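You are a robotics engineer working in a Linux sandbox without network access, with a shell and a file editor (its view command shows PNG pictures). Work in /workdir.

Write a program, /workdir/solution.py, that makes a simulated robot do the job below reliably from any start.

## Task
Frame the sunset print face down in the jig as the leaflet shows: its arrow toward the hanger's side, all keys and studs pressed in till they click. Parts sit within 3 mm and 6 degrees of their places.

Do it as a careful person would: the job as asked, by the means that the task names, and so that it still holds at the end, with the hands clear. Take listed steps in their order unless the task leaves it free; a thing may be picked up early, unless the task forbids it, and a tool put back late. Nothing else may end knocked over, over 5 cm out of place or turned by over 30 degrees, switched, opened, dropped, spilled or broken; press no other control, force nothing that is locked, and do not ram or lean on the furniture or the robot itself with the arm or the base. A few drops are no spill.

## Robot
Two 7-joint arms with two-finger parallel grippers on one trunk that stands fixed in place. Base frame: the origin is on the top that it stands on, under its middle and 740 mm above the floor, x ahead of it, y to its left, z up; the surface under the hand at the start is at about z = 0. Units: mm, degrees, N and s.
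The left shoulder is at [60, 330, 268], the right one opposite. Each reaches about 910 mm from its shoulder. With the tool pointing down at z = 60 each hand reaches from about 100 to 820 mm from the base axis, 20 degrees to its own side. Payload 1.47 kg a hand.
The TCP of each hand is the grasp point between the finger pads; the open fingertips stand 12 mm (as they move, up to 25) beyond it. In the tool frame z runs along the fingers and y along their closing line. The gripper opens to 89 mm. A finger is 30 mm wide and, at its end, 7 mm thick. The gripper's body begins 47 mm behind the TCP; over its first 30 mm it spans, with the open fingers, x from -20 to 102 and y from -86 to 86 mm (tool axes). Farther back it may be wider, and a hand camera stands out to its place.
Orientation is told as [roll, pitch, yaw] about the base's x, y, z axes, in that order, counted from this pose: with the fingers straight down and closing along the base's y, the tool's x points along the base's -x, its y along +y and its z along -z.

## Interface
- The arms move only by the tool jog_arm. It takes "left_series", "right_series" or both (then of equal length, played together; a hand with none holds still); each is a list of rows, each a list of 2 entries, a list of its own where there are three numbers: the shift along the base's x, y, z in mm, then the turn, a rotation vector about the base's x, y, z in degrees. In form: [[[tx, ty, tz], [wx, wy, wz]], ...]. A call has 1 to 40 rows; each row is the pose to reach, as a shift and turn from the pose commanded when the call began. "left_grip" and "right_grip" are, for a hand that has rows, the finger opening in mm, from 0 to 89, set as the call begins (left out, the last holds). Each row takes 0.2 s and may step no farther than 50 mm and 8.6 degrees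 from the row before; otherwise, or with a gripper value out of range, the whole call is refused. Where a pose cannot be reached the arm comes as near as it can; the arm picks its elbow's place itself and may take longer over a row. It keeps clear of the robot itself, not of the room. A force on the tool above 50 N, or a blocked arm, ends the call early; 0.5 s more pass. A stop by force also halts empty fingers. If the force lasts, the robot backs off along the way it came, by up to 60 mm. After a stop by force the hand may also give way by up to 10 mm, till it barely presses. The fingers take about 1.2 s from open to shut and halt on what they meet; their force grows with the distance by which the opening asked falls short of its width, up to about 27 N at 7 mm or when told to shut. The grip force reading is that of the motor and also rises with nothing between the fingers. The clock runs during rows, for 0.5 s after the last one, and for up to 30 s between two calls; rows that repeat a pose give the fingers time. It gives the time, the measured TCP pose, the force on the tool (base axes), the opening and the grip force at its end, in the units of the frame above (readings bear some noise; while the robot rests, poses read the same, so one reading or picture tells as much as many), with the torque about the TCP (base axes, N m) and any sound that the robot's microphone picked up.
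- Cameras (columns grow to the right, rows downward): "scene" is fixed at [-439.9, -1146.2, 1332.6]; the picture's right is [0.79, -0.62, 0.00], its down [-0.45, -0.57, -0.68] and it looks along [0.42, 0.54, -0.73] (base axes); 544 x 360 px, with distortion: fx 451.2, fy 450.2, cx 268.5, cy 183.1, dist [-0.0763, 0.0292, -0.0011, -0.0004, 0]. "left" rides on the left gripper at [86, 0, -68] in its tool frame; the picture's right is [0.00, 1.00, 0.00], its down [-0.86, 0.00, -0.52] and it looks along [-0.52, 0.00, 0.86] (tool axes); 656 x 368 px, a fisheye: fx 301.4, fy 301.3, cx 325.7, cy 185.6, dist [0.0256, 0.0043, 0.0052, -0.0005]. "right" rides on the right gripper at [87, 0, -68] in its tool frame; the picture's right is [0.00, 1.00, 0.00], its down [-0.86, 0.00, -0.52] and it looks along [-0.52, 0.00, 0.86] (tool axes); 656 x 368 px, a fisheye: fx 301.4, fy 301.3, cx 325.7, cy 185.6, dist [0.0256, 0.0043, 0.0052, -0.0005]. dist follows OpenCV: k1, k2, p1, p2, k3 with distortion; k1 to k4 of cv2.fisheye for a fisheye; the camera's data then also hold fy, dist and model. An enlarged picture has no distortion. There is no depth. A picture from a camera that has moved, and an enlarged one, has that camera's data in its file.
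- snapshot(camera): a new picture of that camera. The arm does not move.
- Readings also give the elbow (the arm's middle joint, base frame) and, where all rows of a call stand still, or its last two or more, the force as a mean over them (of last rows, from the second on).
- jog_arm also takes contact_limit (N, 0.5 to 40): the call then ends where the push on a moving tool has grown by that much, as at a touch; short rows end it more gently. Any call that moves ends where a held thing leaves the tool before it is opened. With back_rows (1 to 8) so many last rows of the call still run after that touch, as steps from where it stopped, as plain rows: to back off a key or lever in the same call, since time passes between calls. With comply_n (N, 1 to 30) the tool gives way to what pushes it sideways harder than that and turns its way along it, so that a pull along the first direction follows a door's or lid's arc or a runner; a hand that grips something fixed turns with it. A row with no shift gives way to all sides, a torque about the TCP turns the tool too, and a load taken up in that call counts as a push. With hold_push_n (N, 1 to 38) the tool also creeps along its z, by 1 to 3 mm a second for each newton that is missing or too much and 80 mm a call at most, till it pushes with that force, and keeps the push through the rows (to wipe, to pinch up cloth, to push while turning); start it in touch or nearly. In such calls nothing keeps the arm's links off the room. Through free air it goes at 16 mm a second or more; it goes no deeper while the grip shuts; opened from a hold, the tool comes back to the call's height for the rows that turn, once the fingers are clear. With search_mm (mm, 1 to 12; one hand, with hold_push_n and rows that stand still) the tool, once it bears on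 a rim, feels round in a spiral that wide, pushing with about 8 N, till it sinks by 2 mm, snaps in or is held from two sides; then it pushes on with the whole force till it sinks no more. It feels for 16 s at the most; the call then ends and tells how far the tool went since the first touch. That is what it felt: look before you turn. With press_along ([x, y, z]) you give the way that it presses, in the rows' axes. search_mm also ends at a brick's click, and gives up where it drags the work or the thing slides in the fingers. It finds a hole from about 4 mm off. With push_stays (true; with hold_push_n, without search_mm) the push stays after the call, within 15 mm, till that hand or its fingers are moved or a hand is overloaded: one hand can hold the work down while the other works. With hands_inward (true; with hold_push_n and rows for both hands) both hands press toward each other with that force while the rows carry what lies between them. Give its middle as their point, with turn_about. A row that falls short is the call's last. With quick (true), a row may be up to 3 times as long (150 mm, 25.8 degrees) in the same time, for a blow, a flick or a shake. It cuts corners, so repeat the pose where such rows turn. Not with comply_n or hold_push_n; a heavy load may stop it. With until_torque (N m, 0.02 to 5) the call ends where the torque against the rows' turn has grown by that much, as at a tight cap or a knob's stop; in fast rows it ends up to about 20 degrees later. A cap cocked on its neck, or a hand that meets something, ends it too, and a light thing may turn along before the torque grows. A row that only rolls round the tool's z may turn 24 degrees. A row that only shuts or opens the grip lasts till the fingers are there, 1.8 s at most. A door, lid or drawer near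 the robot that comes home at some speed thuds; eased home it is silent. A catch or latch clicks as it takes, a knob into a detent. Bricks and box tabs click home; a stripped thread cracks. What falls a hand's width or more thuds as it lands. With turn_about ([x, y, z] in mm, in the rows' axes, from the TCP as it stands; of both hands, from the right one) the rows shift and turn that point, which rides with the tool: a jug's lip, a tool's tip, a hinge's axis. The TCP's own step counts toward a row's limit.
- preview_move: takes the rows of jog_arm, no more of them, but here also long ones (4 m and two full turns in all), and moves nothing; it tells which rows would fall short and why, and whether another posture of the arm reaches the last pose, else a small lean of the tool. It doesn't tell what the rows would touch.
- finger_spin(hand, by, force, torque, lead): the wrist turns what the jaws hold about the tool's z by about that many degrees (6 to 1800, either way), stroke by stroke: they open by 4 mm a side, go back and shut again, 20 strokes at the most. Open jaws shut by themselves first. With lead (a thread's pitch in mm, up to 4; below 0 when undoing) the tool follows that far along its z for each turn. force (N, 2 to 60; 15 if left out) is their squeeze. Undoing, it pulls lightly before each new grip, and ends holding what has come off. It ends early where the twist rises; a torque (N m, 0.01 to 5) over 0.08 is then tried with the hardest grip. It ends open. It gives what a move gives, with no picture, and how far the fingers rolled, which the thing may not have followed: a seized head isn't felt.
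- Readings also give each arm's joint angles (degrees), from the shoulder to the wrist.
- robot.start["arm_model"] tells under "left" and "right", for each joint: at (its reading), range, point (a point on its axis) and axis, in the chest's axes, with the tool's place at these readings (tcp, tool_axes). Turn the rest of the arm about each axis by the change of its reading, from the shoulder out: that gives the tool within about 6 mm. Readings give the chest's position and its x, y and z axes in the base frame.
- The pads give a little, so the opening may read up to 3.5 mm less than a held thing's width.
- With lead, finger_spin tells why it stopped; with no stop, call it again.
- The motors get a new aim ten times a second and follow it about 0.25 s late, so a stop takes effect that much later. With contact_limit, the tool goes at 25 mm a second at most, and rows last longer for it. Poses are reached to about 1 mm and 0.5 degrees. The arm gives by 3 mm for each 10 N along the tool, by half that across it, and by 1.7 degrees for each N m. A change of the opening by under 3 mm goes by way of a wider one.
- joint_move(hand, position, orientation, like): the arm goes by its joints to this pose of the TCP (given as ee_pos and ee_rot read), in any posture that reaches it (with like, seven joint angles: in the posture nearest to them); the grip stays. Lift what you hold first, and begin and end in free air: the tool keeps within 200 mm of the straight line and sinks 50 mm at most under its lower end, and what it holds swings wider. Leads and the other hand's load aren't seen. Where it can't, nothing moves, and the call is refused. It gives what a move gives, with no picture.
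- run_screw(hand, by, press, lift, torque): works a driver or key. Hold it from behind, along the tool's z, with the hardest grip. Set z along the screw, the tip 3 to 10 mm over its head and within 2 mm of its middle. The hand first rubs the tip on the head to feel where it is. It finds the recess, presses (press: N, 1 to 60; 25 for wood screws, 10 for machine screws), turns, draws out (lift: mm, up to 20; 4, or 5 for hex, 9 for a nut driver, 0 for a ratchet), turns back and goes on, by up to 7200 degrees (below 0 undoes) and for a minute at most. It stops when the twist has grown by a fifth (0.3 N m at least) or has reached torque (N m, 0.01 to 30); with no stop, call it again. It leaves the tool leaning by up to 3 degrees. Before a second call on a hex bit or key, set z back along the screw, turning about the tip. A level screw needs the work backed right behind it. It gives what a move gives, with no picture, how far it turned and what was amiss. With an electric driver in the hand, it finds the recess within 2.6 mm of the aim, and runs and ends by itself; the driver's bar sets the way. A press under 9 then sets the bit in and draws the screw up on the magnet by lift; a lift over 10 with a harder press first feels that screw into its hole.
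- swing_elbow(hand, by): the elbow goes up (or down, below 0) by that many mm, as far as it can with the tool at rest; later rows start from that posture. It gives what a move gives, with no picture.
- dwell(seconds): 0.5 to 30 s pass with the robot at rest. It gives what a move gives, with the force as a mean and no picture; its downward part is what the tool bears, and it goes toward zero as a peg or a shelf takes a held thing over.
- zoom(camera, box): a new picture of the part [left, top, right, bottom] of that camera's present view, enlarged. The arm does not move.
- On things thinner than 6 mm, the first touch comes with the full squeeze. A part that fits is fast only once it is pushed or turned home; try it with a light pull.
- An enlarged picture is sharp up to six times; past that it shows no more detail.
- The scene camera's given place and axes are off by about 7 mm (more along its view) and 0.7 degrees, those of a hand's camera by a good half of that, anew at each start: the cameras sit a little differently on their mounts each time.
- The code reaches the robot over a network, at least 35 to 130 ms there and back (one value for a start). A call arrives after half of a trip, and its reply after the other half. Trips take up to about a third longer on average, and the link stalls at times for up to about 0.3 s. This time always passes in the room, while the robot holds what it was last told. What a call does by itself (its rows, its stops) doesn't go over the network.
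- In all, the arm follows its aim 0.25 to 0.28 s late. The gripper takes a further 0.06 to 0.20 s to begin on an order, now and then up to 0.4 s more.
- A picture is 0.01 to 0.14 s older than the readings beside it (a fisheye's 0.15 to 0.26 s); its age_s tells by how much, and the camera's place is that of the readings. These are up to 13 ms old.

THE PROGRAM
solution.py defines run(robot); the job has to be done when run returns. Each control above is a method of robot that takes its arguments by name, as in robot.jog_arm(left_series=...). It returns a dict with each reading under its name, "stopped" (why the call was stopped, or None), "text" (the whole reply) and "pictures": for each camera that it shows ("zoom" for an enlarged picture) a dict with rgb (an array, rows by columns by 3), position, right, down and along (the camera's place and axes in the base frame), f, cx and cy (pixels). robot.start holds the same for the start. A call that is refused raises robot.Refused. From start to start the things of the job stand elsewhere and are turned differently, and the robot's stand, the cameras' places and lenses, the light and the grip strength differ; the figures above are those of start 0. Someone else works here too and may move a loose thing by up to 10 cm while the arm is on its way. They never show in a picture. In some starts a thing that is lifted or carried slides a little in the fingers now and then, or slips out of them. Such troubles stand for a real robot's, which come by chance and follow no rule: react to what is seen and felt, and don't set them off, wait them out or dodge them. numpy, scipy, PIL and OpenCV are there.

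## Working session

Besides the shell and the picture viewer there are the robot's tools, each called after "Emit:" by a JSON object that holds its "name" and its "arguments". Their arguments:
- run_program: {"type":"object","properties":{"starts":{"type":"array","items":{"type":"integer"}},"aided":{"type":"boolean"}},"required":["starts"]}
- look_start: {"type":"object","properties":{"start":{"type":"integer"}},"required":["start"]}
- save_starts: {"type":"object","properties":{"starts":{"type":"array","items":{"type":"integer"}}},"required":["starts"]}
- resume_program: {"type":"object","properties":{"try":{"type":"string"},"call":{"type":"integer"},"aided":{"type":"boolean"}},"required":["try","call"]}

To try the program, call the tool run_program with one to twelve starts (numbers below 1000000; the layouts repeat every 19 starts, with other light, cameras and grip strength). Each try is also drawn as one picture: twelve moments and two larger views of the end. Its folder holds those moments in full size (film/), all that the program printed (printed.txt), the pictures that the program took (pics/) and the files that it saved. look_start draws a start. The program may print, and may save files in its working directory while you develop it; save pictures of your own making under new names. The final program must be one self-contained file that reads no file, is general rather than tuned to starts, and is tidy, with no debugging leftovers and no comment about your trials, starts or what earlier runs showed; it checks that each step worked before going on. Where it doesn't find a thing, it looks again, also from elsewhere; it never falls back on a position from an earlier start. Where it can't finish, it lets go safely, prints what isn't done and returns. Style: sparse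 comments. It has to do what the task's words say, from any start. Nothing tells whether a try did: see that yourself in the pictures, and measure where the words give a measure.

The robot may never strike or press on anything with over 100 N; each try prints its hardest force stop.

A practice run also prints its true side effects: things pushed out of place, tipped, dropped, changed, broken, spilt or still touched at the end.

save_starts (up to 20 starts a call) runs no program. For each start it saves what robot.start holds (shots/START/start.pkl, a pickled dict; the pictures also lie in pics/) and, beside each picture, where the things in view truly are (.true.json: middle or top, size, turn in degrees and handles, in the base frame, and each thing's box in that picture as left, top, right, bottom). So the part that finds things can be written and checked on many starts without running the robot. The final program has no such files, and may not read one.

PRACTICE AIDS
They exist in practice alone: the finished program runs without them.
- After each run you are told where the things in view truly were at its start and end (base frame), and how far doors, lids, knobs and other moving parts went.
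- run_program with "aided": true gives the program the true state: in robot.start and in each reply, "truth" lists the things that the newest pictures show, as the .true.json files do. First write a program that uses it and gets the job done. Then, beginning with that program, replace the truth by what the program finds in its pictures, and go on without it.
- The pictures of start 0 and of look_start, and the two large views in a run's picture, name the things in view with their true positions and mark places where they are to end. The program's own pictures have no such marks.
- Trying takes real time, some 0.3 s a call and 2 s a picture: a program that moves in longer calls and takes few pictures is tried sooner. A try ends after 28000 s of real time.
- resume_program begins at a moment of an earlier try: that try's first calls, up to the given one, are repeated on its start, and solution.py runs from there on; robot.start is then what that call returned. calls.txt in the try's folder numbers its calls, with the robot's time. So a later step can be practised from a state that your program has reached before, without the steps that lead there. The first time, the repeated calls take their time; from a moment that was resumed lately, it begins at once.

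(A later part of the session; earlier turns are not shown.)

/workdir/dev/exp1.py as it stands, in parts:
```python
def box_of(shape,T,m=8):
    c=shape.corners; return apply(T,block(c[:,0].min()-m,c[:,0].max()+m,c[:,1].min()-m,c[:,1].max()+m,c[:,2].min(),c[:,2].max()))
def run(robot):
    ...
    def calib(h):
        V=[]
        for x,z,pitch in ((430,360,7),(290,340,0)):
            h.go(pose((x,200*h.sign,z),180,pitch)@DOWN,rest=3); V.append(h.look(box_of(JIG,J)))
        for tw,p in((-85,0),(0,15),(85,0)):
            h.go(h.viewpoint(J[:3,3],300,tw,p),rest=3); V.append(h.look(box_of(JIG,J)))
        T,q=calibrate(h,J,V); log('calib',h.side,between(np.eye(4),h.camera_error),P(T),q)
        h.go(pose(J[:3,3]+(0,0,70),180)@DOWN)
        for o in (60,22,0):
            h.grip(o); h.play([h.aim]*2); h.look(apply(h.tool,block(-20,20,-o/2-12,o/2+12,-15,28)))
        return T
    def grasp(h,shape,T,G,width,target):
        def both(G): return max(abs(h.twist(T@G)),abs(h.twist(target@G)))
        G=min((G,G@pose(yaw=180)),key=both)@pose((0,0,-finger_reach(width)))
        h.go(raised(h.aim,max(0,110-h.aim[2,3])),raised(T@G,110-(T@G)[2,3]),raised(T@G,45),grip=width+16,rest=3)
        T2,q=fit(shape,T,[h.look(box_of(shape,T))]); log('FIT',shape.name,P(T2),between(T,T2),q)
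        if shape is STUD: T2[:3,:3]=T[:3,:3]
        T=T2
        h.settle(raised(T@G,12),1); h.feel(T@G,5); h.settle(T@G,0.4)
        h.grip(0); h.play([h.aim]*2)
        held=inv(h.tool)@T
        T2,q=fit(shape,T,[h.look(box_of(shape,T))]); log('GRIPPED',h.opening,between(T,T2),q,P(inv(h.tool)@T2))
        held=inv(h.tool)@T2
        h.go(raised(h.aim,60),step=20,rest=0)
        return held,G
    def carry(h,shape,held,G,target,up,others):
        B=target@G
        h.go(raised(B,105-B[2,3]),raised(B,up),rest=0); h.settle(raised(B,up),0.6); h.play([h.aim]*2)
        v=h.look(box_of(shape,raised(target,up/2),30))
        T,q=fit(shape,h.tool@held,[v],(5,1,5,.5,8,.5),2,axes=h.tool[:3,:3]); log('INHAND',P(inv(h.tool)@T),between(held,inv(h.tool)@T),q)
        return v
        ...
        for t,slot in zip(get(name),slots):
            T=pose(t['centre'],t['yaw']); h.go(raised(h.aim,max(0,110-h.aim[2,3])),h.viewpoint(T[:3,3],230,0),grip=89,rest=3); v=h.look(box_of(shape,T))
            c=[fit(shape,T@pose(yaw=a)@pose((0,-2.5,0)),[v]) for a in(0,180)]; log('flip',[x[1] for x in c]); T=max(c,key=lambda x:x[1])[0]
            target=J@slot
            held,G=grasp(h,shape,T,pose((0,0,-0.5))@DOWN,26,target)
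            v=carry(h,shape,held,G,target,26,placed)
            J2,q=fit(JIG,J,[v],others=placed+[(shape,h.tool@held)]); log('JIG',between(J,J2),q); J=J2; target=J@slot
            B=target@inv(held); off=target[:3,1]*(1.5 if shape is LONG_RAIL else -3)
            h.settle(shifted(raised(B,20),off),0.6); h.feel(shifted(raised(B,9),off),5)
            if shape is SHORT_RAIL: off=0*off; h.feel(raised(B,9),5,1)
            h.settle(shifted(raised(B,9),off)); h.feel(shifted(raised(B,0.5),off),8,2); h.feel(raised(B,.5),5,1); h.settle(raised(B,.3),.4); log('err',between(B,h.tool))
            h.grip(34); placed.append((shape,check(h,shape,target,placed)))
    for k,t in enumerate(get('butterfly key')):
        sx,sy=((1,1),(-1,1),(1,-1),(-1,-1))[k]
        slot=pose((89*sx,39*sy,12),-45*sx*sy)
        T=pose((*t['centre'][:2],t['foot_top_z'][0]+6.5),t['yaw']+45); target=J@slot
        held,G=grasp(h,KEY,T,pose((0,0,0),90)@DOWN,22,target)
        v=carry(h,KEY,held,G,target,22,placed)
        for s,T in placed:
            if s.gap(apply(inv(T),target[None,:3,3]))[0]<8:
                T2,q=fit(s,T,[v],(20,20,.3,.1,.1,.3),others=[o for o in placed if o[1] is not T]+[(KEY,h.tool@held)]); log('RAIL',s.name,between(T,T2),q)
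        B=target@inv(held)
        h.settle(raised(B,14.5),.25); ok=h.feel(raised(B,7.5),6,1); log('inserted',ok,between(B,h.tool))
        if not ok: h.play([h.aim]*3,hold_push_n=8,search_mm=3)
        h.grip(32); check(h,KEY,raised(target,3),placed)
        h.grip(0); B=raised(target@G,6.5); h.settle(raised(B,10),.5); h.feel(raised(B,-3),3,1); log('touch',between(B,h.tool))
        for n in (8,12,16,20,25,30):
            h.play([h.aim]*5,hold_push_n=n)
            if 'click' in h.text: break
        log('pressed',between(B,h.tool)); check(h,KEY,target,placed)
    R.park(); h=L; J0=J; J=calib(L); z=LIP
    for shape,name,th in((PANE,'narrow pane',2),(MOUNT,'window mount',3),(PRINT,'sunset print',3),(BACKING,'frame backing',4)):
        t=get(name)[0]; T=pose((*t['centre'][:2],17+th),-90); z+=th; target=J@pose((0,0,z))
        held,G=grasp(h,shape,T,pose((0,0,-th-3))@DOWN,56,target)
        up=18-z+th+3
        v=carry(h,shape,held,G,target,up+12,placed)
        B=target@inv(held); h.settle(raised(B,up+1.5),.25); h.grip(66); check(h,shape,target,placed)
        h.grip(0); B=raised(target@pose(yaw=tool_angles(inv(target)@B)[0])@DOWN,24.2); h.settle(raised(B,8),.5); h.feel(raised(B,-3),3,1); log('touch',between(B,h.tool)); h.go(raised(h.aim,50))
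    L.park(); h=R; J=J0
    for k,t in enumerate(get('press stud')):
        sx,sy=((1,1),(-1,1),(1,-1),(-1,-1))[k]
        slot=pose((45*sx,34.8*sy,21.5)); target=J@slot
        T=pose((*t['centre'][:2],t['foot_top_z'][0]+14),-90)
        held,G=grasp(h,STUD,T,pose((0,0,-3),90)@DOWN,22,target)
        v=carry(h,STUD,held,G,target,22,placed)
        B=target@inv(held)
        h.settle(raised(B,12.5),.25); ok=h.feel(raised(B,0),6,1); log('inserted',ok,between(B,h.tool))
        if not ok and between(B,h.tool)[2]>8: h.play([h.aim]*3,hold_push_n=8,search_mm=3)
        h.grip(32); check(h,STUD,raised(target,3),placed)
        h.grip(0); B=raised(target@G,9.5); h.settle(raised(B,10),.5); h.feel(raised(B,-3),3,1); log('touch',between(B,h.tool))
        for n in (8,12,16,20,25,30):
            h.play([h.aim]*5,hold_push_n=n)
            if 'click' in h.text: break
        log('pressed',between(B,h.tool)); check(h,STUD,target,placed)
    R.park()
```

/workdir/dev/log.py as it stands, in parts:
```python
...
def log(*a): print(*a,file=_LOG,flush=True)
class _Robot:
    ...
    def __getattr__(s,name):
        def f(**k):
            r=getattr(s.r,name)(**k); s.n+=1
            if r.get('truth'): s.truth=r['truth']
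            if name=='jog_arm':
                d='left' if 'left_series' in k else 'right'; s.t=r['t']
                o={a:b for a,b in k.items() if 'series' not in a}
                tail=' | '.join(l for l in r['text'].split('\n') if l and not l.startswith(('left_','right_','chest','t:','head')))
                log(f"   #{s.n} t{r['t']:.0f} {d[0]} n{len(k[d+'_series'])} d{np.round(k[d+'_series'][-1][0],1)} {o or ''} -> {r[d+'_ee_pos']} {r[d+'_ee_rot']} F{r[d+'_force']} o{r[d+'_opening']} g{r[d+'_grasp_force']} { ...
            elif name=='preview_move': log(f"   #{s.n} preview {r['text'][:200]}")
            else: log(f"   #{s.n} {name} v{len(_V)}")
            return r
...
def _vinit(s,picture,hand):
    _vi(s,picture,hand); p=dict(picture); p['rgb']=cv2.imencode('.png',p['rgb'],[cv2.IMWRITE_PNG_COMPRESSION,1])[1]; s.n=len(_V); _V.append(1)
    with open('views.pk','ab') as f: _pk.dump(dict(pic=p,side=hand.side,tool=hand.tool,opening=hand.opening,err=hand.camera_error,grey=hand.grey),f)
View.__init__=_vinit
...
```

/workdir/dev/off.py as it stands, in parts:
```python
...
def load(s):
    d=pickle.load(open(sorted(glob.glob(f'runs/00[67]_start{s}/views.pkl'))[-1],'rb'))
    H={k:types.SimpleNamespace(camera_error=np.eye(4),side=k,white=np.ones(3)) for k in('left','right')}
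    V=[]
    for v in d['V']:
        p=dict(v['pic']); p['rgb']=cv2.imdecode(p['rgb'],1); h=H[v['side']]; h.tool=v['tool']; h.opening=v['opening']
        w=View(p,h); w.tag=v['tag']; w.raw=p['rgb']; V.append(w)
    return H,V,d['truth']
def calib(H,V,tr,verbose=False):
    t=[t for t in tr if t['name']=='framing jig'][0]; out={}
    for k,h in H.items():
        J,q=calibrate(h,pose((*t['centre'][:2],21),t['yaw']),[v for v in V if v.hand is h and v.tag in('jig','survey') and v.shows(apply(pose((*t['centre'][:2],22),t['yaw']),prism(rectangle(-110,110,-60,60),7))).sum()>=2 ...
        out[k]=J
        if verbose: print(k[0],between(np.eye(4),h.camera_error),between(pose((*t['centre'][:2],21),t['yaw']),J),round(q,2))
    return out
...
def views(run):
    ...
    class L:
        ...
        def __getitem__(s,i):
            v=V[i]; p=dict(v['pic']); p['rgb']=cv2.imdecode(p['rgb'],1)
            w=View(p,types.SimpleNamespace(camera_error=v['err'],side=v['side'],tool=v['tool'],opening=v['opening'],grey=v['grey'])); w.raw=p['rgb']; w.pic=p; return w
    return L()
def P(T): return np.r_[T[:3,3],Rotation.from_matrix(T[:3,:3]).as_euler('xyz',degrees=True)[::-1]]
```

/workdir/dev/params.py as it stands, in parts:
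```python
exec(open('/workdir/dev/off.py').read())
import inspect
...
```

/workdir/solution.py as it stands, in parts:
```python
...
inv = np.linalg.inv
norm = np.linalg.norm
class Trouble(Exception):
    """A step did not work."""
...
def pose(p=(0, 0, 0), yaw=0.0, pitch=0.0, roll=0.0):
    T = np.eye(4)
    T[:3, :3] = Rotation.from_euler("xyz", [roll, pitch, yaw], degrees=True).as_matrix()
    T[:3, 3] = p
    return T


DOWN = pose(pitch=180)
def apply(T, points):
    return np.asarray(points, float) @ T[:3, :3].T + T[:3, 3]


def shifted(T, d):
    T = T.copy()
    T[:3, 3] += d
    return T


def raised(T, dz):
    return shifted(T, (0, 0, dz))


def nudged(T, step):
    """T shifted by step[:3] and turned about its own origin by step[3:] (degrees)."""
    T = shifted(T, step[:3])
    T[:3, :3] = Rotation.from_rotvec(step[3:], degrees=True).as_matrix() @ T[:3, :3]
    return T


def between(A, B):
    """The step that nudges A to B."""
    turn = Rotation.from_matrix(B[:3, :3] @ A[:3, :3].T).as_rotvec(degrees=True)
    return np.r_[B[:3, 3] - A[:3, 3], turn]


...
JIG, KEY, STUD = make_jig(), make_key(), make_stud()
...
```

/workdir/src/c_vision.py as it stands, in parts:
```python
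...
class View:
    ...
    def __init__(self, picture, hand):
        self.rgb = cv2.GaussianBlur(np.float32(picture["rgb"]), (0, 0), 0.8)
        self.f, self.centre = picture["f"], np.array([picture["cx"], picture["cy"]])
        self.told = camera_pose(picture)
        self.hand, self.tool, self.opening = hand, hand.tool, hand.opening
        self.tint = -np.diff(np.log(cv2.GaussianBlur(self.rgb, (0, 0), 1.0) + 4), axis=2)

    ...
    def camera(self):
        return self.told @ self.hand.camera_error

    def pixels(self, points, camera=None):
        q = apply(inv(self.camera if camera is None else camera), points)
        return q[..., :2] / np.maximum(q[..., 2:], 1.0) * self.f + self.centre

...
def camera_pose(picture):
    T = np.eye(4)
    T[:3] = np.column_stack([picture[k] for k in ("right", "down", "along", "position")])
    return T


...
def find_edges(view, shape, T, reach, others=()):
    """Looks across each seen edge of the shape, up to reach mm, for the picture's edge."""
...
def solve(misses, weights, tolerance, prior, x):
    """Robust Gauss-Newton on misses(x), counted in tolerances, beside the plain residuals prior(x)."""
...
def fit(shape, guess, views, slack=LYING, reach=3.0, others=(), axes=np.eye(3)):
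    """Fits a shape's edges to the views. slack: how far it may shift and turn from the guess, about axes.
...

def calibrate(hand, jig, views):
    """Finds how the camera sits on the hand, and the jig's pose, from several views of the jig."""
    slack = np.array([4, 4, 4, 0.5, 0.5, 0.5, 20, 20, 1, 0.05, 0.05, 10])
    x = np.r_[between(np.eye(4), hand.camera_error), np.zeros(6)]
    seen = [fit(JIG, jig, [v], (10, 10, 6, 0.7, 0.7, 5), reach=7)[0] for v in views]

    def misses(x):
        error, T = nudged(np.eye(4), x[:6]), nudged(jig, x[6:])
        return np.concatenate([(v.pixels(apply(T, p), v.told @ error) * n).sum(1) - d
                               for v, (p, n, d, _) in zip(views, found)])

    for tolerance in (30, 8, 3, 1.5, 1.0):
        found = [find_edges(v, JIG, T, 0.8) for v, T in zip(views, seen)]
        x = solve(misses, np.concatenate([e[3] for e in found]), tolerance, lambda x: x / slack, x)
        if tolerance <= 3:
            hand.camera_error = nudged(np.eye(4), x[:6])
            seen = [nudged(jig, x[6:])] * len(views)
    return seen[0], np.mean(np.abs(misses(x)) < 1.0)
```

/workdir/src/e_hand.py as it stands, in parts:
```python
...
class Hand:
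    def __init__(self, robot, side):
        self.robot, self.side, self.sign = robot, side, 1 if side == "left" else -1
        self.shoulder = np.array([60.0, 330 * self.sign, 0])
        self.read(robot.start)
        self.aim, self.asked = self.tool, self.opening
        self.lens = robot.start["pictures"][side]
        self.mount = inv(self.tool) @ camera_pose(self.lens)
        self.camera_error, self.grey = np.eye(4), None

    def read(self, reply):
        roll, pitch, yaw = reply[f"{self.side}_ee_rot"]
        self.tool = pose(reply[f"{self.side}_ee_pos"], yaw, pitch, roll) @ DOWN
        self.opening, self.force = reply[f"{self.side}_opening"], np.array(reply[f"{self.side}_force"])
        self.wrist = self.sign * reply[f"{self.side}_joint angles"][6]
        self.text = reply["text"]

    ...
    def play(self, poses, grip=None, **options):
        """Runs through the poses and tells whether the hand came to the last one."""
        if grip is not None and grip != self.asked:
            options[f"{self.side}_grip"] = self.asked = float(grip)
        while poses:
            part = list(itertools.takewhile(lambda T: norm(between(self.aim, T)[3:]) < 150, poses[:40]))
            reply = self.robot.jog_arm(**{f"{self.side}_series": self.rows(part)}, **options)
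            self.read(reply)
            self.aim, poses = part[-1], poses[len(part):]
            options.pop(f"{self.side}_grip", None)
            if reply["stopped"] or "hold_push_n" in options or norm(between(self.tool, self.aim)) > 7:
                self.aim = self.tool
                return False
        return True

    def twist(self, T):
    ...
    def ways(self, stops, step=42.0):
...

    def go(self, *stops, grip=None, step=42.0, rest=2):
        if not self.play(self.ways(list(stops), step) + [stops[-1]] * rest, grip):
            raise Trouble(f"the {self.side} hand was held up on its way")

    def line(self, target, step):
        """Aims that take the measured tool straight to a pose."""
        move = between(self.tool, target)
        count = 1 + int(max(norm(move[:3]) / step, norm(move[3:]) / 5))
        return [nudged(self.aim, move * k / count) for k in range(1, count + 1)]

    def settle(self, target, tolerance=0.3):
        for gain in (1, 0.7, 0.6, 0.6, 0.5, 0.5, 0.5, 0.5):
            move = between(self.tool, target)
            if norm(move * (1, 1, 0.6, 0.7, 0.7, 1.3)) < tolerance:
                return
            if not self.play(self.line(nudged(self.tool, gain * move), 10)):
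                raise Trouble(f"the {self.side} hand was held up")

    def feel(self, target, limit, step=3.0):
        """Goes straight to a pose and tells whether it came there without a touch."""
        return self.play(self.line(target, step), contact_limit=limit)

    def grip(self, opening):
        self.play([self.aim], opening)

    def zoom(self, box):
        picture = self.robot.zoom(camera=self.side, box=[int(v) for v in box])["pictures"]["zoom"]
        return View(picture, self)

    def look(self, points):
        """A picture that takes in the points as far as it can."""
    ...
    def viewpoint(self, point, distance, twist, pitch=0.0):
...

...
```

```bash
cd /workdir && python - <<'EOF'
import re
s=open('src/c_vision.py').read()
s=s.replace('''        self.told = camera_pose(picture)
        self.hand, self.tool, self.opening = hand, hand.tool, hand.opening
''','''        self.hand, self.tool, self.opening = hand, hand.tool, hand.opening
''').replace("return self.told @ self.hand.camera_error","return self.tool @ self.hand.mount")
i=s.index('def calibrate(')
s=s[:i]+'''def seek(shape, guesses, views, enough, **options):
    """The best fit from several guesses."""
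    best = guesses[0], 0.0
    for guess in guesses:
        best = max(best, fit(shape, guess, views, **options), key=lambda found: found[1])
        if best[1] >= enough:
            break
    return best


def calibrate(hand, jig, views):
    """Finds how the camera sits on the hand, and the jig's pose, from several views of the jig."""
    seen = []
    for view in views:
        offsets = sorted(itertools.product((0, -8, 8), (0, -8, 8), (0, -8, 8, -16, 16)), key=lambda d: norm(d[:2]))
        guesses = [shifted(jig, view.camera[:3, :3] @ d) for d in offsets]
        seen.append(seek(JIG, guesses, [view], 0.85, slack=(10, 10, 10, 0.7, 0.7, 5), reach=7)[0])

    def misses(x):
        mount, T = hand.mount @ nudged(np.eye(4), x[:6]), nudged(jig, x[6:])
        return np.concatenate([(v.pixels(apply(T, p), v.tool @ mount) * n).sum(1) - d
                               for v, (p, n, d, _) in zip(views, found)])

    x, slack = np.zeros(12), np.array([4, 4, 8, 0.5, 0.5, 0.5, 20, 20, 0.03, 0.02, 0.02, 10])
    found = [find_edges(v, JIG, T, 0.8) for v, T in zip(views, seen)]
    for tolerance in (60, 20, 8, 3, 1.5):
        x = solve(misses, np.concatenate([e[3] for e in found]), tolerance, lambda x: x / slack, x)
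    return hand.mount @ nudged(np.eye(4), x[:6]), nudged(jig, x[6:]), np.mean(np.abs(misses(x)) < 1.2)


'''
open('src/c_vision.py','w').write(s)
s=open('src/e_hand.py').read()
s=s.replace("        self.camera_error, self.grey = np.eye(4), None\n","        self.grey = None\n")
a=s.index('    def go('); b=s.index('    def grip(')
s=s[:a]+'''    def go(self, *stops, grip=None, step=42.0, rest=2):
        poses = self.ways(list(stops), step)
        last = between(stops[-1], ([self.aim] + poses)[-2])
        poses[-1:] = [nudged(stops[-1], last * share) for share in (0.3, 0.08, 0.02)[:3 * rest]] + stops[-1:] * (1 + rest)
        if not self.play(poses, grip):
            raise Trouble(f"the {self.side} hand was held up on its way")

    def line(self, target, step):
        move = between(self.aim, target)
        count = 1 + int(max(norm(move[:3]) / step, norm(move[3:]) / 5))
        return [nudged(self.aim, move * k / count) for k in range(1, count + 1)]

    def settle(self, target, tolerance=0.4):
        """Corrects the hand's place in free air till it reads within the tolerance."""
        lead = np.zeros(3)
        for attempt in range(10):
            if not self.play(self.line(shifted(target, lead), 5)):
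                raise Trouble(f"the {self.side} hand was held up")
            miss = between(self.tool, target)[:3]
            if norm(miss * (1, 1, 0.4)) < tolerance + 0.03 * attempt:
                return
            lead = 0.6 * lead + 0.4 * np.clip(miss, -1.5, 1.5)

    def feel(self, target, limit, step=3.0):
        """Goes straight to a pose and tells whether it came there without a touch."""
        return self.play(self.line(target, step), contact_limit=limit)

'''+s[b:]
open('src/e_hand.py','w').write(s)
s=open('dev/log.py').read()
s=s.replace("err=hand.camera_error","mount=hand.mount").replace("'chest','t:','head'","'chest','t:','head','left joints','right joints'").replace(" o{r[d+'_opening']}"," M{r[d+'_moment']} o{r[d+'_opening']}").replace('''log(f"   #{s.n} {name} v{len(_V)}")''','''log(f"   #{s.n} {name} v{len(_V)} {r.get('right_ee_pos','')}")''').replace("{tail[:330]}\")","{tail[:400].replace('the force on the tool changed by as much as was asked; the commanded pose now lies on the row'+chr(39)+'s line, as far along as the tool got','touch')}\".replace(', ',','))")
open('dev/log.py','w').write(s)
s=open('dev/off.py').read()
s=s.replace("types.SimpleNamespace(camera_error=np.eye(4),side=k,white=np.ones(3))","types.SimpleNamespace(mount=d['mount'][k],side=k)").replace("camera_error=v['err']","mount=v['mount']")
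s=s.replace("J,q=calibrate(","m0=h.mount; h.mount,J,q=calibrate(").replace("between(np.eye(4),h.camera_error)","between(np.eye(4),inv(m0)@h.mount)")
open('dev/off.py','w').write(s)
s=open('dev/exp1.py').read()
a=s.index("        for x,z,pitch in"); b=s.index("        return T\n    def grasp")
s=s[:a]+'''        for y in (150,-150):
            h.go(pose(J[:3,3]+(-40,y*h.sign,210),180)@DOWN); V.append(h.look(box_of(JIG,J)))
        for tw in(-80,80):
            h.go(h.viewpoint(J[:3,3],290,tw)); V.append(h.look(box_of(JIG,J)))
        m0=h.mount; h.mount,T,q=calibrate(h,J,V); log('calib',h.side,between(np.eye(4),inv(m0)@h.mount),P(h.mount),P(T),q)
'''+s[b:]
s=s.replace(",rest=3","")
s=s.replace('''            h.settle(shifted(raised(B,9),off)); h.feel(shifted(raised(B,0.5),off),8,2); h.feel(raised(B,.5),5,1); h.settle(raised(B,.3),.4); log('err',between(B,h.tool))
''','''            h.settle(shifted(raised(B,9),off)); h.feel(shifted(raised(B,0.5),off),5,1.5); log('err',between(B,h.tool)); h.feel(raised(B,.5),4,1); log('err',between(B,h.tool))
''').replace("h.settle(raised(B,14.5),.25)","h.settle(raised(B,14),.35)").replace("h.settle(raised(B,up+1.5),.25)","h.settle(raised(B,up+1.5),.3)").replace("h.settle(raised(B,12.5),.25)","h.settle(raised(B,12.5),.35)")
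s=s.replace("h.settle(raised(T@G,12),1); h.feel(T@G,5); h.settle(T@G,0.4)","h.go(raised(T@G,12),rest=0); h.feel(T@G,5); h.settle(T@G,0.6)").replace("raised(B,up),rest=0); h.settle(raised(B,up),0.6); h.play([h.aim]*2)","raised(B,up))")
s=s.replace("h.settle(shifted(raised(B,20),off),0.6); h.feel","h.feel")
open('dev/exp1.py','w').write(s)
EOF
cat src/[a-e]*.py dev/log.py dev/exp1.py > solution.py
cat > /tmp/t.py <<'EOF'
exec(open('/workdir/dev/off.py').read())
for s in (0,3,5,9,12,17):
    H,V,tr=load(s); calib(H,V,tr,True); print([P(h.mount) for h in H.values()])
EOF
export OMP_NUM_THREADS=1; time python /tmp/t.py
```

```text
l [-2.9   1.19 -0.08  0.06  0.12 -0.43] [-0.08 -0.09 -0.    0.   -0.   -0.02] 0.99
r [ 2.3  -0.27 -8.04  0.08  0.05  0.04] [ 0.03 -0.03 -0.   -0.   -0.    0.01] 0.99
[array([ 85.02,  -2.49, -69.08,  89.49,  -0.19, -31.04]), array([ 90.39,   2.1 , -74.94,  89.94,  -0.04, -31.09])]
l [-0.44  0.12 -4.27  0.11  0.32 -0.26] [ 0.01  0.1   0.   -0.   -0.    0.25] 0.98
r [-0.91 -1.18 -3.72 -0.01  0.27  0.13] [ 0.04 -0.21 -0.   -0.   -0.   -0.05] 0.98
[array([ 88.81,  -0.14, -71.92,  89.6 ,   0.13, -31.04]), array([ 89.33,  -0.31, -70.87,  89.98,   0.27, -31.16])]
l [ 2.56 -0.86 -1.48  0.11 -0.1   0.41] [ 0.22 -0.11  0.   -0.   -0.   -0.32] 0.99
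r [ 1.83 -2.03  2.33  0.17  0.19 -0.25] [ 0.13 -0.05 -0.01 -0.   -0.   -0.06] 0.98
[array([ 87.78,   2.06, -69.37,  90.45,   0.18, -31.  ]), array([ 87.43,   1.13, -65.26,  89.78,   0.07, -30.95])]
l [-0.26  0.24 -6.86  0.2  -0.   -0.27] [-0.02 -0.08 -0.   -0.   -0.    0.03] 0.97
r [-1.    1.   -6.9   0.03 -0.2   0.15] [-0.04 -0.03 -0.   -0.01 -0.   -0.03] 0.97
[array([ 89.64,  -0.76, -74.5 ,  89.8 ,  -0.17, -30.92]), array([ 89.68,  -1.75, -75.17,  90.22,  -0.13, -31.06])]
l [-4.07 -3.57 -7.21 -0.17  0.15  0.14] [-0.    0.19 -0.    0.   -0.    0.08] 0.96
r [ 0.87 -0.06 -2.38  0.46 -0.17  0.03] [-0.06 -0.03 -0.   -0.01 -0.   -0.06] 0.99
[array([ 92.98,  -3.78, -73.02,  89.98,   0.18, -31.34]), array([ 86.59,   0.72, -70.6 ,  90.11,  -0.12, -30.77])]
l [ 1.72  2.65 -0.76 -0.04 -0.04 -0.1 ] [-0.    0.12  0.   -0.   -0.    0.11] 0.99
r [0.65 1.06 2.71 0.03 0.33 0.26] [-0.23 -0.09  0.   -0.   -0.    0.14] 0.98
[array([ 84.92,   2.02, -70.42,  89.91,  -0.11, -31.19]), array([ 83.79,   1.15, -66.53,  90.04,   0.38, -31.14])]
real	0m8.208s
user	0m7.658s
sys	0m0.548s
```

Emit:
{"name": "run_program", "arguments": {"starts": [16,7], "aided": true}}

```text
start 16: the program crashed; ended at 0 s after 0 calls; force stops 0; side effects: none; picture: runs/010_start16/film.png
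truly, at the start (base frame, mm): framing jig middle [412.0, 115.0, 19.0], turned -90.0 degrees; long mitred rail middle [272.0, 115.0, 18.0], turned -90.0 degrees; short mitred rail middle [442.0, -74.0, 18.0], turned 0.0 degrees; long mitred rail middle [207.0, 115.0, 18.0], turned -90.0 degrees; short mitred rail middle [361.0, -202.0, 18.0], turned 56.0 degrees; narrow pane middle [303.0, 365.0, 18.0], turned -90.0 degrees; window mount middle [479.0, 365.0, 18.0], turned -90.0 degrees; sunset print middle [215.0, 365.0, 19.0], turned -90.0 degrees; frame backing middle [391.0, 365.0, 20.0], turned -90.0 degrees; butterfly key middle [178.0, -44.0, 16.0], turned -118.0 degrees; butterfly key middle [277.0, -141.0, 16.0], turned -81.0 degrees; butterfly key middle [159.0, 19.0, 7.0], turned -72.0 degrees; butterfly key middle [278.0, -63.0, 16.0], turned 108.0 degrees; press stud middle [277.0, -23.0, 19.0], turned 5.0 degrees; press stud middle [504.0, -210.0, 19.0], turned -75.0 degrees; press stud middle [228.0, -291.0, 10.0], turned 113.0 degrees
truly, at the end (base frame, mm): framing jig middle [412.0, 115.0, 19.0], turned -90.0 degrees; long mitred rail middle [272.0, 115.0, 18.0], turned -90.0 degrees; short mitred rail middle [442.0, -74.0, 18.0], turned 0.0 degrees; long mitred rail middle [207.0, 115.0, 18.0], turned -90.0 degrees; short mitred rail middle [361.0, -202.0, 18.0], turned 56.0 degrees; narrow pane middle [303.0, 365.0, 18.0], turned -90.0 degrees; window mount middle [479.0, 365.0, 18.0], turned -90.0 degrees; sunset print middle [215.0, 365.0, 19.0], turned -90.0 degrees; frame backing middle [391.0, 365.0, 20.0], turned -90.0 degrees; butterfly key middle [178.0, -44.0, 16.0], turned -118.0 degrees; butterfly key middle [277.0, -141.0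, 16.0], turned -81.0 degrees; butterfly key middle [159.0, 19.0, 7.0], turned -72.0 degrees; butterfly key middle [278.0, -63.0, 16.0], turned 108.0 degrees; press stud middle [277.0, -23.0, 19.0], turned 5.0 degrees; press stud middle [504.0, -210.0, 19.0], turned -75.0 degrees; press stud middle [228.0, -291.0, 10.0], turned 113.0 degrees
Traceback (most recent call last):
  File "solution.py", line 771, in run
    for h in (L,R): h.go(pose((420,330*h.sign,340),180)@DOWN,rest=0)
                    ~~~~^^^^^^^^^^^^^^^^^^^^^^^^^^^^^^^^^^^^^^^^^^^^
  File "solution.py", line 690, in go
    poses[-1:] = [nudged(stops[-1], last * share) for share in (0.3, 0.08, 0.02)[:3 * rest]] + stops[-1:] * (1 + rest)
                 ~~~~~~~~~~~~~~~~~~~~~~~~~~~~~~~~~~~~~~~~~~~~~~~~~~~~~~~~~~~~~~~~~~~~~~~~~~~~^~~~~~~~~~~~~~~~~~~~~~~~~
TypeError: can only concatenate list (not "tuple") to list

start 7: the program crashed; ended at 0 s after 0 calls; force stops 0; side effects: none; picture: runs/010_start7/film.png
truly, at the start (base frame, mm): framing jig middle [412.0, 115.0, 19.0], turned -90.0 degrees; long mitred rail middle [272.0, 115.0, 18.0], turned -90.0 degrees; short mitred rail middle [368.0, -276.0, 9.0], turned 8.0 degrees; long mitred rail middle [207.0, 115.0, 18.0], turned -90.0 degrees; short mitred rail middle [195.0, -270.0, 9.0], turned -9.0 degrees; narrow pane middle [303.0, 365.0, 18.0], turned -90.0 degrees; window mount middle [479.0, 365.0, 18.0], turned -90.0 degrees; sunset print middle [215.0, 365.0, 19.0], turned -90.0 degrees; frame backing middle [391.0, 365.0, 20.0], turned -90.0 degrees; butterfly key middle [189.0, -46.0, 16.0], turned 173.0 degrees; butterfly key middle [491.0, -135.0, 16.0], turned 18.0 degrees; butterfly key middle [158.0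, -210.0, 7.0], turned -134.0 degrees; butterfly key middle [486.0, -83.0, 16.0], turned 9.0 degrees; press stud middle [402.0, -101.0, 19.0], turned -69.0 degrees; press stud middle [196.0, -107.0, 19.0], turned 57.0 degrees; press stud middle [420.0, -52.0, 19.0], turned 129.0 degrees
truly, at the end (base frame, mm): framing jig middle [412.0, 115.0, 19.0], turned -90.0 degrees; long mitred rail middle [272.0, 115.0, 18.0], turned -90.0 degrees; short mitred rail middle [368.0, -276.0, 9.0], turned 8.0 degrees; long mitred rail middle [207.0, 115.0, 18.0], turned -90.0 degrees; short mitred rail middle [195.0, -270.0, 9.0], turned -9.0 degrees; narrow pane middle [303.0, 365.0, 18.0], turned -90.0 degrees; window mount middle [479.0, 365.0, 18.0], turned -90.0 degrees; sunset print middle [215.0, 365.0, 19.0], turned -90.0 degrees; frame backing middle [391.0, 365.0, 20.0], turned -90.0 degrees; butterfly key middle [189.0, -46.0, 16.0], turned 173.0 degrees; butterfly key middle [491.0, -135.0, 16.0], turned 18.0 degrees; butterfly key middle [158.0, -210.0, 7.0], turned -134.0 degrees; butterfly key middle [486.0, -83.0, 16.0], turned 9.0 degrees; press stud middle [402.0, -101.0, 19.0], turned -69.0 degrees; press stud middle [196.0, -107.0, 19.0], turned 57.0 degrees; press stud middle [420.0, -52.0, 19.0], turned 129.0 degrees
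Traceback (most recent call last):
  File "solution.py", line 771, in run
    for h in (L,R): h.go(pose((420,330*h.sign,340),180)@DOWN,rest=0)
                    ~~~~^^^^^^^^^^^^^^^^^^^^^^^^^^^^^^^^^^^^^^^^^^^^
  File "solution.py", line 690, in go
    poses[-1:] = [nudged(stops[-1], last * share) for share in (0.3, 0.08, 0.02)[:3 * rest]] + stops[-1:] * (1 + rest)
                 ~~~~~~~~~~~~~~~~~~~~~~~~~~~~~~~~~~~~~~~~~~~~~~~~~~~~~~~~~~~~~~~~~~~~~~~~~~~~^~~~~~~~~~~~~~~~~~~~~~~~~
TypeError: can only concatenate list (not "tuple") to list
```

```bash
cd /workdir && sed -i 's/+ stops\[-1:\] \* (1 + rest)/+ [stops[-1]] * (1 + rest)/' src/e_hand.py && cat src/[a-e]*.py dev/log.py dev/exp1.py > solution.py
```

```text
(no output)
```

Emit:
{"name": "run_program", "arguments": {"starts": [16], "aided": true}}

```text
start 16: the program crashed; ended at 77 s after 51 calls; force stops 0; side effects: none; picture: runs/011_start16/film.png
truly, at the start (base frame, mm): framing jig middle [412.0, 115.0, 19.0], turned -90.0 degrees; long mitred rail middle [272.0, 115.0, 18.0], turned -90.0 degrees; short mitred rail middle [442.0, -74.0, 18.0], turned 0.0 degrees; long mitred rail middle [207.0, 115.0, 18.0], turned -90.0 degrees; short mitred rail middle [361.0, -202.0, 18.0], turned 56.0 degrees; narrow pane middle [303.0, 365.0, 18.0], turned -90.0 degrees; window mount middle [479.0, 365.0, 18.0], turned -90.0 degrees; sunset print middle [215.0, 365.0, 19.0], turned -90.0 degrees; frame backing middle [391.0, 365.0, 20.0], turned -90.0 degrees; butterfly key middle [178.0, -44.0, 16.0], turned -118.0 degrees; butterfly key middle [277.0, -141.0, 16.0], turned -81.0 degrees; butterfly key middle [159.0, 19.0, 7.0], turned -72.0 degrees; butterfly key middle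 [278.0, -63.0, 16.0], turned 108.0 degrees; press stud middle [277.0, -23.0, 19.0], turned 5.0 degrees; press stud middle [504.0, -210.0, 19.0], turned -75.0 degrees; press stud middle [228.0, -291.0, 10.0], turned 113.0 degrees
truly, at the end (base frame, mm): framing jig middle [412.0, 115.0, 19.0], turned -90.0 degrees; long mitred rail middle [373.0, 115.0, 30.0], turned -90.0 degrees; short mitred rail middle [442.0, -74.0, 18.0], turned 0.0 degrees; long mitred rail middle [237.0, 112.0, 18.0], turned -109.0 degrees; short mitred rail middle [361.0, -202.0, 18.0], turned 56.0 degrees; narrow pane middle [303.0, 365.0, 18.0], turned -90.0 degrees; window mount middle [479.0, 365.0, 18.0], turned -90.0 degrees; sunset print middle [215.0, 365.0, 19.0], turned -90.0 degrees; frame backing middle [391.0, 365.0, 20.0], turned -90.0 degrees; butterfly key middle [178.0, -44.0, 16.0], turned -118.0 degrees; butterfly key middle [277.0, -141.0, 16.0], turned -81.0 degrees; butterfly key middle [159.0, 19.0, 7.0], turned -72.0 degrees; butterfly key middle [278.0, -63.0, 16.0], turned 108.0 degrees; press stud middle [277.0, -23.0, 19.0], turned 5.0 degrees; press stud middle [504.0, -210.0, 19.0], turned -75.0 degrees; press stud middle [228.0, -291.0, 10.0], turned 113.0 degrees
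Traceback (most recent call last):
  File "solution.py", line 813, in run
    v=carry(h,shape,held,G,target,26,placed)
  File "solution.py", line 797, in carry
    h.go(raised(B,105-B[2,3]),raised(B,up))
    ~~~~^^^^^^^^^^^^^^^^^^^^^^^^^^^^^^^^^^^
  File "solution.py", line 692, in go
    raise Trouble(f"the {self.side} hand was held up on its way")
<run_path>.Trouble: the right hand was held up on its way
```

```bash
cd /workdir; grep -v '^   #' runs/011_start16/log.txt | tr -s ' ' | cut -c1-190
```

```text
calib right [-0.1 -0.5 9.58 -0. 0.25 -0.07] [ 82.58 0.41 -60.14 89.72 0.2 -31.12] [412.06 115.17 21. -90.02 0. 0. ] 0.9544179523141655
flip [np.float32(0.98), np.float32(0.32507604)]
FIT long rail [269.74 114.94 17.45 -90.12 0.02 -0.04] [-0.42 0.01 -0.07 0. 0.03 -0.1 ] 0.88269794
GRIPPED 25.9 [0.28 0.24 0.25 0.04 0. 0.04] 0.8901515 [ 0.5 0.02 24.8 179.97 0.14 179.95]
INHAND [ 0.41 -0.03 24.88 179.97 0.08 179.53] [-0.09 -0.05 0.08 0.42 0.06 -0. ] 0.92424244
JIG [-0.25 -0.14 0.01 -0.01 0. -0.04] 1.0
err [ 1.73 -0.42 -0.4 0.07 0.05 -0.02]
err [ 0.13 -0.52 0.7 0.07 -0.05 0.08]
PLACED long rail [ 0.56 -0.04 -0.26 -0.03 0.01 -0.13] 0.9430608
 truth [('long mitred rail', [373.0, 115.0, 30.0], -90.0, 0, [21.0, 39.0])]
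flip [np.float32(0.9622222), np.float32(0.3099431)]
FIT long rail [204.93 115.16 17.29 -90.09 0.04 -0.06] [-0.07 0.08 -0.11 0.01 0.03 -0.02] 0.8820059
GRIPPED 26.1 [-0.38 -0.1 0.4 0.06 0.01 -0.14] 0.8566038 [ 0.01 0.01 24.71 179.93 -0. 179.83]
```

```bash
cd /workdir && tail -n 14 runs/011_start16/log.txt | cut -c1-420
```

```text
FIT long rail [204.93 115.16  17.29 -90.09   0.04  -0.06] [-0.07  0.08 -0.11  0.01  0.03 -0.02] 0.8820059
   #40 t66 r n1 d[ -0.1   0.1 -33.1]  -> [206.0,113.4,53.0] [0.1,0.0,-90.3] F[0.0,0.3,-0.3] M[0.01,0.03,0.01] o41.8 g0.1 
   #41 t67 r n5 d[  0.   0. -12.] {'contact_limit': 5} -> [205.0,114.3,42.5] [0.1,0.1,-90.3] F[0.2,0.7,0.9] M[-0.03,-0.01,-0.03] o41.8 g0.0 
   #42 t68 r n1 d[0. 0. 0.]  -> [205.1,114.4,42.5] [0.1,0.1,-90.3] F[0.0,-0.5,-0.1] M[-0.03,0.0,0.01] o41.8 g0.0 
   #43 t69 r n1 d[-0.1  0.3 -0.2]  -> [204.8,115.9,42.6] [0.1,0.1,-90.3] F[-0.6,0.9,1.1] M[-0.01,-0.02,0.03] o41.8 g0.1 
   #44 t70 r n1 d[ 0.1 -0.4 -0.2]  -> [203.9,114.8,42.1] [0.1,0.0,-90.3] F[-0.8,0.1,-0.2] M[0.0,0.0,0.0] o41.8 g0.1 
   #45 t70 r n1 d[0.4 0.2 0.1]  -> [205.1,116.0,42.4] [0.1,0.1,-90.3] F[0.2,0.4,-1.3] M[-0.01,-0.01,0.04] o41.8 g0.1 
   #46 t71 r n1 d[-0.2 -0.4 -0.1]  -> [204.4,114.9,42.3] [0.1,0.0,-90.3] F[-0.2,0.0,0.1] M[0.01,0.02,-0.02] o41.8 g0.1 
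   #47 t72 r n1 d[0. 0. 0.] {'right_grip': 0.0} -> [204.5,115.0,42.4] [0.1,0.1,-90.3] F[0.7,0.2,-0.8] M[0.01,0.0,-0.01] o26.1 g27.8 
   #48 t74 r n2 d[0. 0. 0.]  -> [204.5,115.0,42.4] [0.1,0.1,-90.3] F[0.1,-0.2,0.6] M[0.01,0.01,0.02] o26.1 g27.8 
   #49 zoom v11 
GRIPPED 26.1 [-0.38 -0.1   0.4   0.06  0.01 -0.14] 0.8566038 [  0.01   0.01  24.71 179.93  -0.   179.83]
   #50 t75 r n4 d[ 0.  0. 60.]  -> [204.5,115.0,101.4] [0.1,0.1,-90.3] F[0.1,-0.5,-1.3] M[0.0,-0.02,0.01] o26.1 g27.9 
   #51 t77 r n19 d[196.7   0.1   2.6]  -> [268.1,114.4,101.5] [0.0,-0.1,-136.7] F[1.0,-0.2,1.1] M[0.0,0.06,-0.01] o0.0 g22.4 stopped in row 8 (right hand): the held thing left the tool; the commanded pose is now the measured one
```

Emit:
{"name": "run_program", "arguments": {"starts": [7,26,35,54], "aided": true}}

```text
start 7: the program crashed; ended at 127 s after 87 calls; force stops 0; side effects: none; picture: runs/012_start7/film.png
truly, at the start (base frame, mm): framing jig middle [412.0, 115.0, 19.0], turned -90.0 degrees; long mitred rail middle [272.0, 115.0, 18.0], turned -90.0 degrees; short mitred rail middle [368.0, -276.0, 9.0], turned 8.0 degrees; long mitred rail middle [207.0, 115.0, 18.0], turned -90.0 degrees; short mitred rail middle [195.0, -270.0, 9.0], turned -9.0 degrees; narrow pane middle [303.0, 365.0, 18.0], turned -90.0 degrees; window mount middle [479.0, 365.0, 18.0], turned -90.0 degrees; sunset print middle [215.0, 365.0, 19.0], turned -90.0 degrees; frame backing middle [391.0, 365.0, 20.0], turned -90.0 degrees; butterfly key middle [189.0, -46.0, 16.0], turned 173.0 degrees; butterfly key middle [491.0, -135.0, 16.0], turned 18.0 degrees; butterfly key middle [158.0, -210.0, 7.0], turned -134.0 degrees; butterfly key middle [486.0, -83.0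, 16.0], turned 9.0 degrees; press stud middle [402.0, -101.0, 19.0], turned -69.0 degrees; press stud middle [196.0, -107.0, 19.0], turned 57.0 degrees; press stud middle [420.0, -52.0, 19.0], turned 129.0 degrees
truly, at the end (base frame, mm): framing jig middle [412.0, 115.0, 19.0], turned -90.0 degrees; long mitred rail middle [372.0, 115.0, 30.0], turned -90.0 degrees; short mitred rail middle [413.0, 25.0, 30.0], turned 0.0 degrees; long mitred rail middle [452.0, 116.0, 30.0], turned 90.0 degrees; short mitred rail middle [195.0, -270.0, 9.0], turned -9.0 degrees; narrow pane middle [303.0, 365.0, 18.0], turned -90.0 degrees; window mount middle [479.0, 365.0, 18.0], turned -90.0 degrees; sunset print middle [215.0, 365.0, 19.0], turned -90.0 degrees; frame backing middle [391.0, 365.0, 20.0], turned -90.0 degrees; butterfly key middle [189.0, -46.0, 16.0], turned 173.0 degrees; butterfly key middle [491.0, -135.0, 16.0], turned 18.0 degrees; butterfly key middle [158.0, -210.0, 7.0], turned -134.0 degrees; butterfly key middle [486.0, -83.0, 16.0], turned 9.0 degrees; press stud middle [402.0, -101.0, 19.0], turned -69.0 degrees; press stud middle [196.0, -107.0, 19.0], turned 57.0 degrees; press stud middle [420.0, -52.0, 19.0], turned 129.0 degrees
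Traceback (most recent call last):
  File "solution.py", line 812, in run
    held,G=grasp(h,shape,T,pose((0,0,-0.5))@DOWN,26,target)
           ~~~~~^^^^^^^^^^^^^^^^^^^^^^^^^^^^^^^^^^^^^^^^^^^
  File "solution.py", line 784, in grasp
    h.go(raised(h.aim,max(0,110-h.aim[2,3])),raised(T@G,110-(T@G)[2,3]),raised(T@G,45),grip=width+16)
    ~~~~^^^^^^^^^^^^^^^^^^^^^^^^^^^^^^^^^^^^^^^^^^^^^^^^^^^^^^^^^^^^^^^^^^^^^^^^^^^^^^^^^^^^^^^^^^^^^
  File "solution.py", line 692, in go
    raise Trouble(f"the {self.side} hand was held up on its way")
<run_path>.Trouble: the right hand was held up on its way

start 26: the program crashed; ended at 133 s after 89 calls; force stops 0; side effects: none; picture: runs/012_start26/film.png
truly, at the start (base frame, mm): framing jig middle [412.0, 115.0, 19.0], turned -90.0 degrees; long mitred rail middle [272.0, 115.0, 18.0], turned -90.0 degrees; short mitred rail middle [368.0, -276.0, 9.0], turned 8.0 degrees; long mitred rail middle [207.0, 115.0, 18.0], turned -90.0 degrees; short mitred rail middle [195.0, -270.0, 9.0], turned -9.0 degrees; narrow pane middle [303.0, 365.0, 18.0], turned -90.0 degrees; window mount middle [479.0, 365.0, 18.0], turned -90.0 degrees; sunset print middle [215.0, 365.0, 19.0], turned -90.0 degrees; frame backing middle [391.0, 365.0, 20.0], turned -90.0 degrees; butterfly key middle [189.0, -46.0, 16.0], turned 173.0 degrees; butterfly key middle [491.0, -135.0, 16.0], turned 18.0 degrees; butterfly key middle [158.0, -210.0, 7.0], turned -134.0 degrees; butterfly key middle [486.0, -83.0, 16.0], turned 9.0 degrees; press stud middle [402.0, -101.0, 19.0], turned -69.0 degrees; press stud middle [196.0, -107.0, 19.0], turned 57.0 degrees; press stud middle [420.0, -52.0, 19.0], turned 129.0 degrees
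truly, at the end (base frame, mm): framing jig middle [412.0, 115.0, 19.0], turned -90.0 degrees; long mitred rail middle [373.0, 115.0, 30.0], turned -90.0 degrees; short mitred rail middle [412.0, 25.0, 30.0], turned 0.0 degrees; long mitred rail middle [452.0, 115.0, 30.0], turned 90.0 degrees; short mitred rail middle [195.0, -270.0, 9.0], turned -9.0 degrees; narrow pane middle [303.0, 365.0, 18.0], turned -90.0 degrees; window mount middle [479.0, 365.0, 18.0], turned -90.0 degrees; sunset print middle [215.0, 365.0, 19.0], turned -90.0 degrees; frame backing middle [391.0, 365.0, 20.0], turned -90.0 degrees; butterfly key middle [189.0, -46.0, 16.0], turned 173.0 degrees; butterfly key middle [491.0, -135.0, 16.0], turned 18.0 degrees; butterfly key middle [158.0, -210.0, 7.0], turned -134.0 degrees; butterfly key middle [486.0, -83.0, 16.0], turned 9.0 degrees; press stud middle [402.0, -101.0, 19.0], turned -69.0 degrees; press stud middle [196.0, -107.0, 19.0], turned 57.0 degrees; press stud middle [420.0, -52.0, 19.0], turned 129.0 degrees
Traceback (most recent call last):
  File "solution.py", line 812, in run
    held,G=grasp(h,shape,T,pose((0,0,-0.5))@DOWN,26,target)
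           ~~~~~^^^^^^^^^^^^^^^^^^^^^^^^^^^^^^^^^^^^^^^^^^^
  File "solution.py", line 784, in grasp
    h.go(raised(h.aim,max(0,110-h.aim[2,3])),raised(T@G,110-(T@G)[2,3]),raised(T@G,45),grip=width+16)
    ~~~~^^^^^^^^^^^^^^^^^^^^^^^^^^^^^^^^^^^^^^^^^^^^^^^^^^^^^^^^^^^^^^^^^^^^^^^^^^^^^^^^^^^^^^^^^^^^^
  File "solution.py", line 692, in go
    raise Trouble(f"the {self.side} hand was held up on its way")
<run_path>.Trouble: the right hand was held up on its way

start 35: the program crashed; ended at 144 s after 99 calls; force stops 0; side effects: pf rail3 is still touched; picture: runs/012_start35/film.png
truly, at the start (base frame, mm): framing jig middle [412.0, 115.0, 19.0], turned -90.0 degrees; long mitred rail middle [272.0, 115.0, 18.0], turned -90.0 degrees; short mitred rail middle [442.0, -75.0, 18.0], turned 0.0 degrees; long mitred rail middle [207.0, 115.0, 18.0], turned -90.0 degrees; short mitred rail middle [361.0, -203.0, 18.0], turned 56.0 degrees; narrow pane middle [303.0, 365.0, 18.0], turned -90.0 degrees; window mount middle [479.0, 365.0, 18.0], turned -90.0 degrees; sunset print middle [215.0, 365.0, 19.0], turned -90.0 degrees; frame backing middle [391.0, 365.0, 20.0], turned -90.0 degrees; butterfly key middle [178.0, -44.0, 16.0], turned -118.0 degrees; butterfly key middle [277.0, -141.0, 16.0], turned -81.0 degrees; butterfly key middle [159.0, 19.0, 7.0], turned -72.0 degrees; butterfly key middle [278.0, -63.0, 16.0], turned 108.0 degrees; press stud middle [277.0, -23.0, 19.0], turned 5.0 degrees; press stud middle [504.0, -210.0, 19.0], turned -75.0 degrees; press stud middle [228.0, -291.0, 10.0], turned 113.0 degrees
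truly, at the end (base frame, mm): framing jig middle [412.0, 115.0, 19.0], turned -90.0 degrees; long mitred rail middle [374.0, 179.0, 35.0], turned -90.0 degrees; short mitred rail middle [412.0, 26.0, 30.0], turned 0.0 degrees; long mitred rail middle [452.0, 115.0, 30.0], turned 90.0 degrees; short mitred rail middle [413.0, 206.0, 51.0], turned -180.0 degrees; narrow pane middle [303.0, 365.0, 18.0], turned -90.0 degrees; window mount middle [479.0, 365.0, 18.0], turned -90.0 degrees; sunset print middle [215.0, 365.0, 19.0], turned -90.0 degrees; frame backing middle [391.0, 365.0, 20.0], turned -90.0 degrees; butterfly key middle [178.0, -44.0, 16.0], turned -118.0 degrees; butterfly key middle [277.0, -141.0, 16.0], turned -81.0 degrees; butterfly key middle [159.0, 19.0, 7.0], turned -72.0 degrees; butterfly key middle [278.0, -63.0, 16.0], turned 108.0 degrees; press stud middle [277.0, -23.0, 19.0], turned 5.0 degrees; press stud middle [504.0, -210.0, 19.0], turned -75.0 degrees; press stud middle [228.0, -291.0, 10.0], turned 113.0 degrees
Traceback (most recent call last):
  File "solution.py", line 818, in run
    h.settle(shifted(raised(B,9),off)); h.feel(shifted(raised(B,0.5),off),5,1.5); log('err',between(B,h.tool)); h.feel(raised(B,.5),4,1); log('err',between(B,h.tool))
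    ~~~~~~~~^^^^^^^^^^^^^^^^^^^^^^^^^^
  File "solution.py", line 704, in settle
    raise Trouble(f"the {self.side} hand was held up")
<run_path>.Trouble: the right hand was held up

start 54: the program crashed; ended at 224 s after 150 calls; force stops 0; side effects: none; picture: runs/012_start54/film.png
truly, at the start (base frame, mm): framing jig middle [412.0, 115.0, 19.0], turned -90.0 degrees; long mitred rail middle [272.0, 115.0, 18.0], turned -90.0 degrees; short mitred rail middle [442.0, -75.0, 18.0], turned 0.0 degrees; long mitred rail middle [207.0, 115.0, 18.0], turned -90.0 degrees; short mitred rail middle [361.0, -203.0, 18.0], turned 56.0 degrees; narrow pane middle [303.0, 365.0, 18.0], turned -90.0 degrees; window mount middle [479.0, 365.0, 18.0], turned -90.0 degrees; sunset print middle [215.0, 365.0, 19.0], turned -90.0 degrees; frame backing middle [391.0, 365.0, 20.0], turned -90.0 degrees; butterfly key middle [178.0, -44.0, 16.0], turned -118.0 degrees; butterfly key middle [277.0, -141.0, 16.0], turned -81.0 degrees; butterfly key middle [159.0, 19.0, 7.0], turned -72.0 degrees; butterfly key middle [278.0, -63.0, 16.0], turned 108.0 degrees; press stud middle [277.0, -23.0, 19.0], turned 5.0 degrees; press stud middle [504.0, -210.0, 19.0], turned -75.0 degrees; press stud middle [228.0, -291.0, 10.0], turned 113.0 degrees
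truly, at the end (base frame, mm): framing jig middle [412.0, 115.0, 19.0], turned -90.0 degrees; long mitred rail middle [372.0, 115.0, 30.0], turned -90.0 degrees; short mitred rail middle [413.0, 27.0, 30.0], turned 0.0 degrees; long mitred rail middle [452.0, 116.0, 30.0], turned 90.0 degrees; short mitred rail middle [412.0, 205.0, 30.0], turned -180.0 degrees; narrow pane middle [303.0, 365.0, 18.0], turned -90.0 degrees; window mount middle [479.0, 365.0, 18.0], turned -90.0 degrees; sunset print middle [215.0, 365.0, 19.0], turned -90.0 degrees; frame backing middle [391.0, 365.0, 20.0], turned -90.0 degrees; butterfly key middle [452.0, 27.0, 35.0], turned 180.0 degrees; butterfly key middle [277.0, -141.0, 16.0], turned -81.0 degrees; butterfly key middle [159.0, 19.0, 7.0], turned -72.0 degrees; butterfly key middle [278.0, -63.0, 16.0], turned 108.0 degrees; press stud middle [277.0, -23.0, 19.0], turned 5.0 degrees; press stud middle [504.0, -210.0, 19.0], turned -75.0 degrees; press stud middle [228.0, -291.0, 10.0], turned 113.0 degrees
Traceback (most recent call last):
  File "solution.py", line 837, in run
    log('pressed',between(B,h.tool)); check(h,KEY,target,placed)
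                                      ~~~~~^^^^^^^^^^^^^^^^^^^^^
  File "solution.py", line 802, in check
    h.go(raised(h.aim,45),step=20)
    ~~~~^^^^^^^^^^^^^^^^^^^^^^^^^^
  File "solution.py", line 692, in go
    raise Trouble(f"the {self.side} hand was held up on its way")
<run_path>.Trouble: the right hand was held up on its way
```

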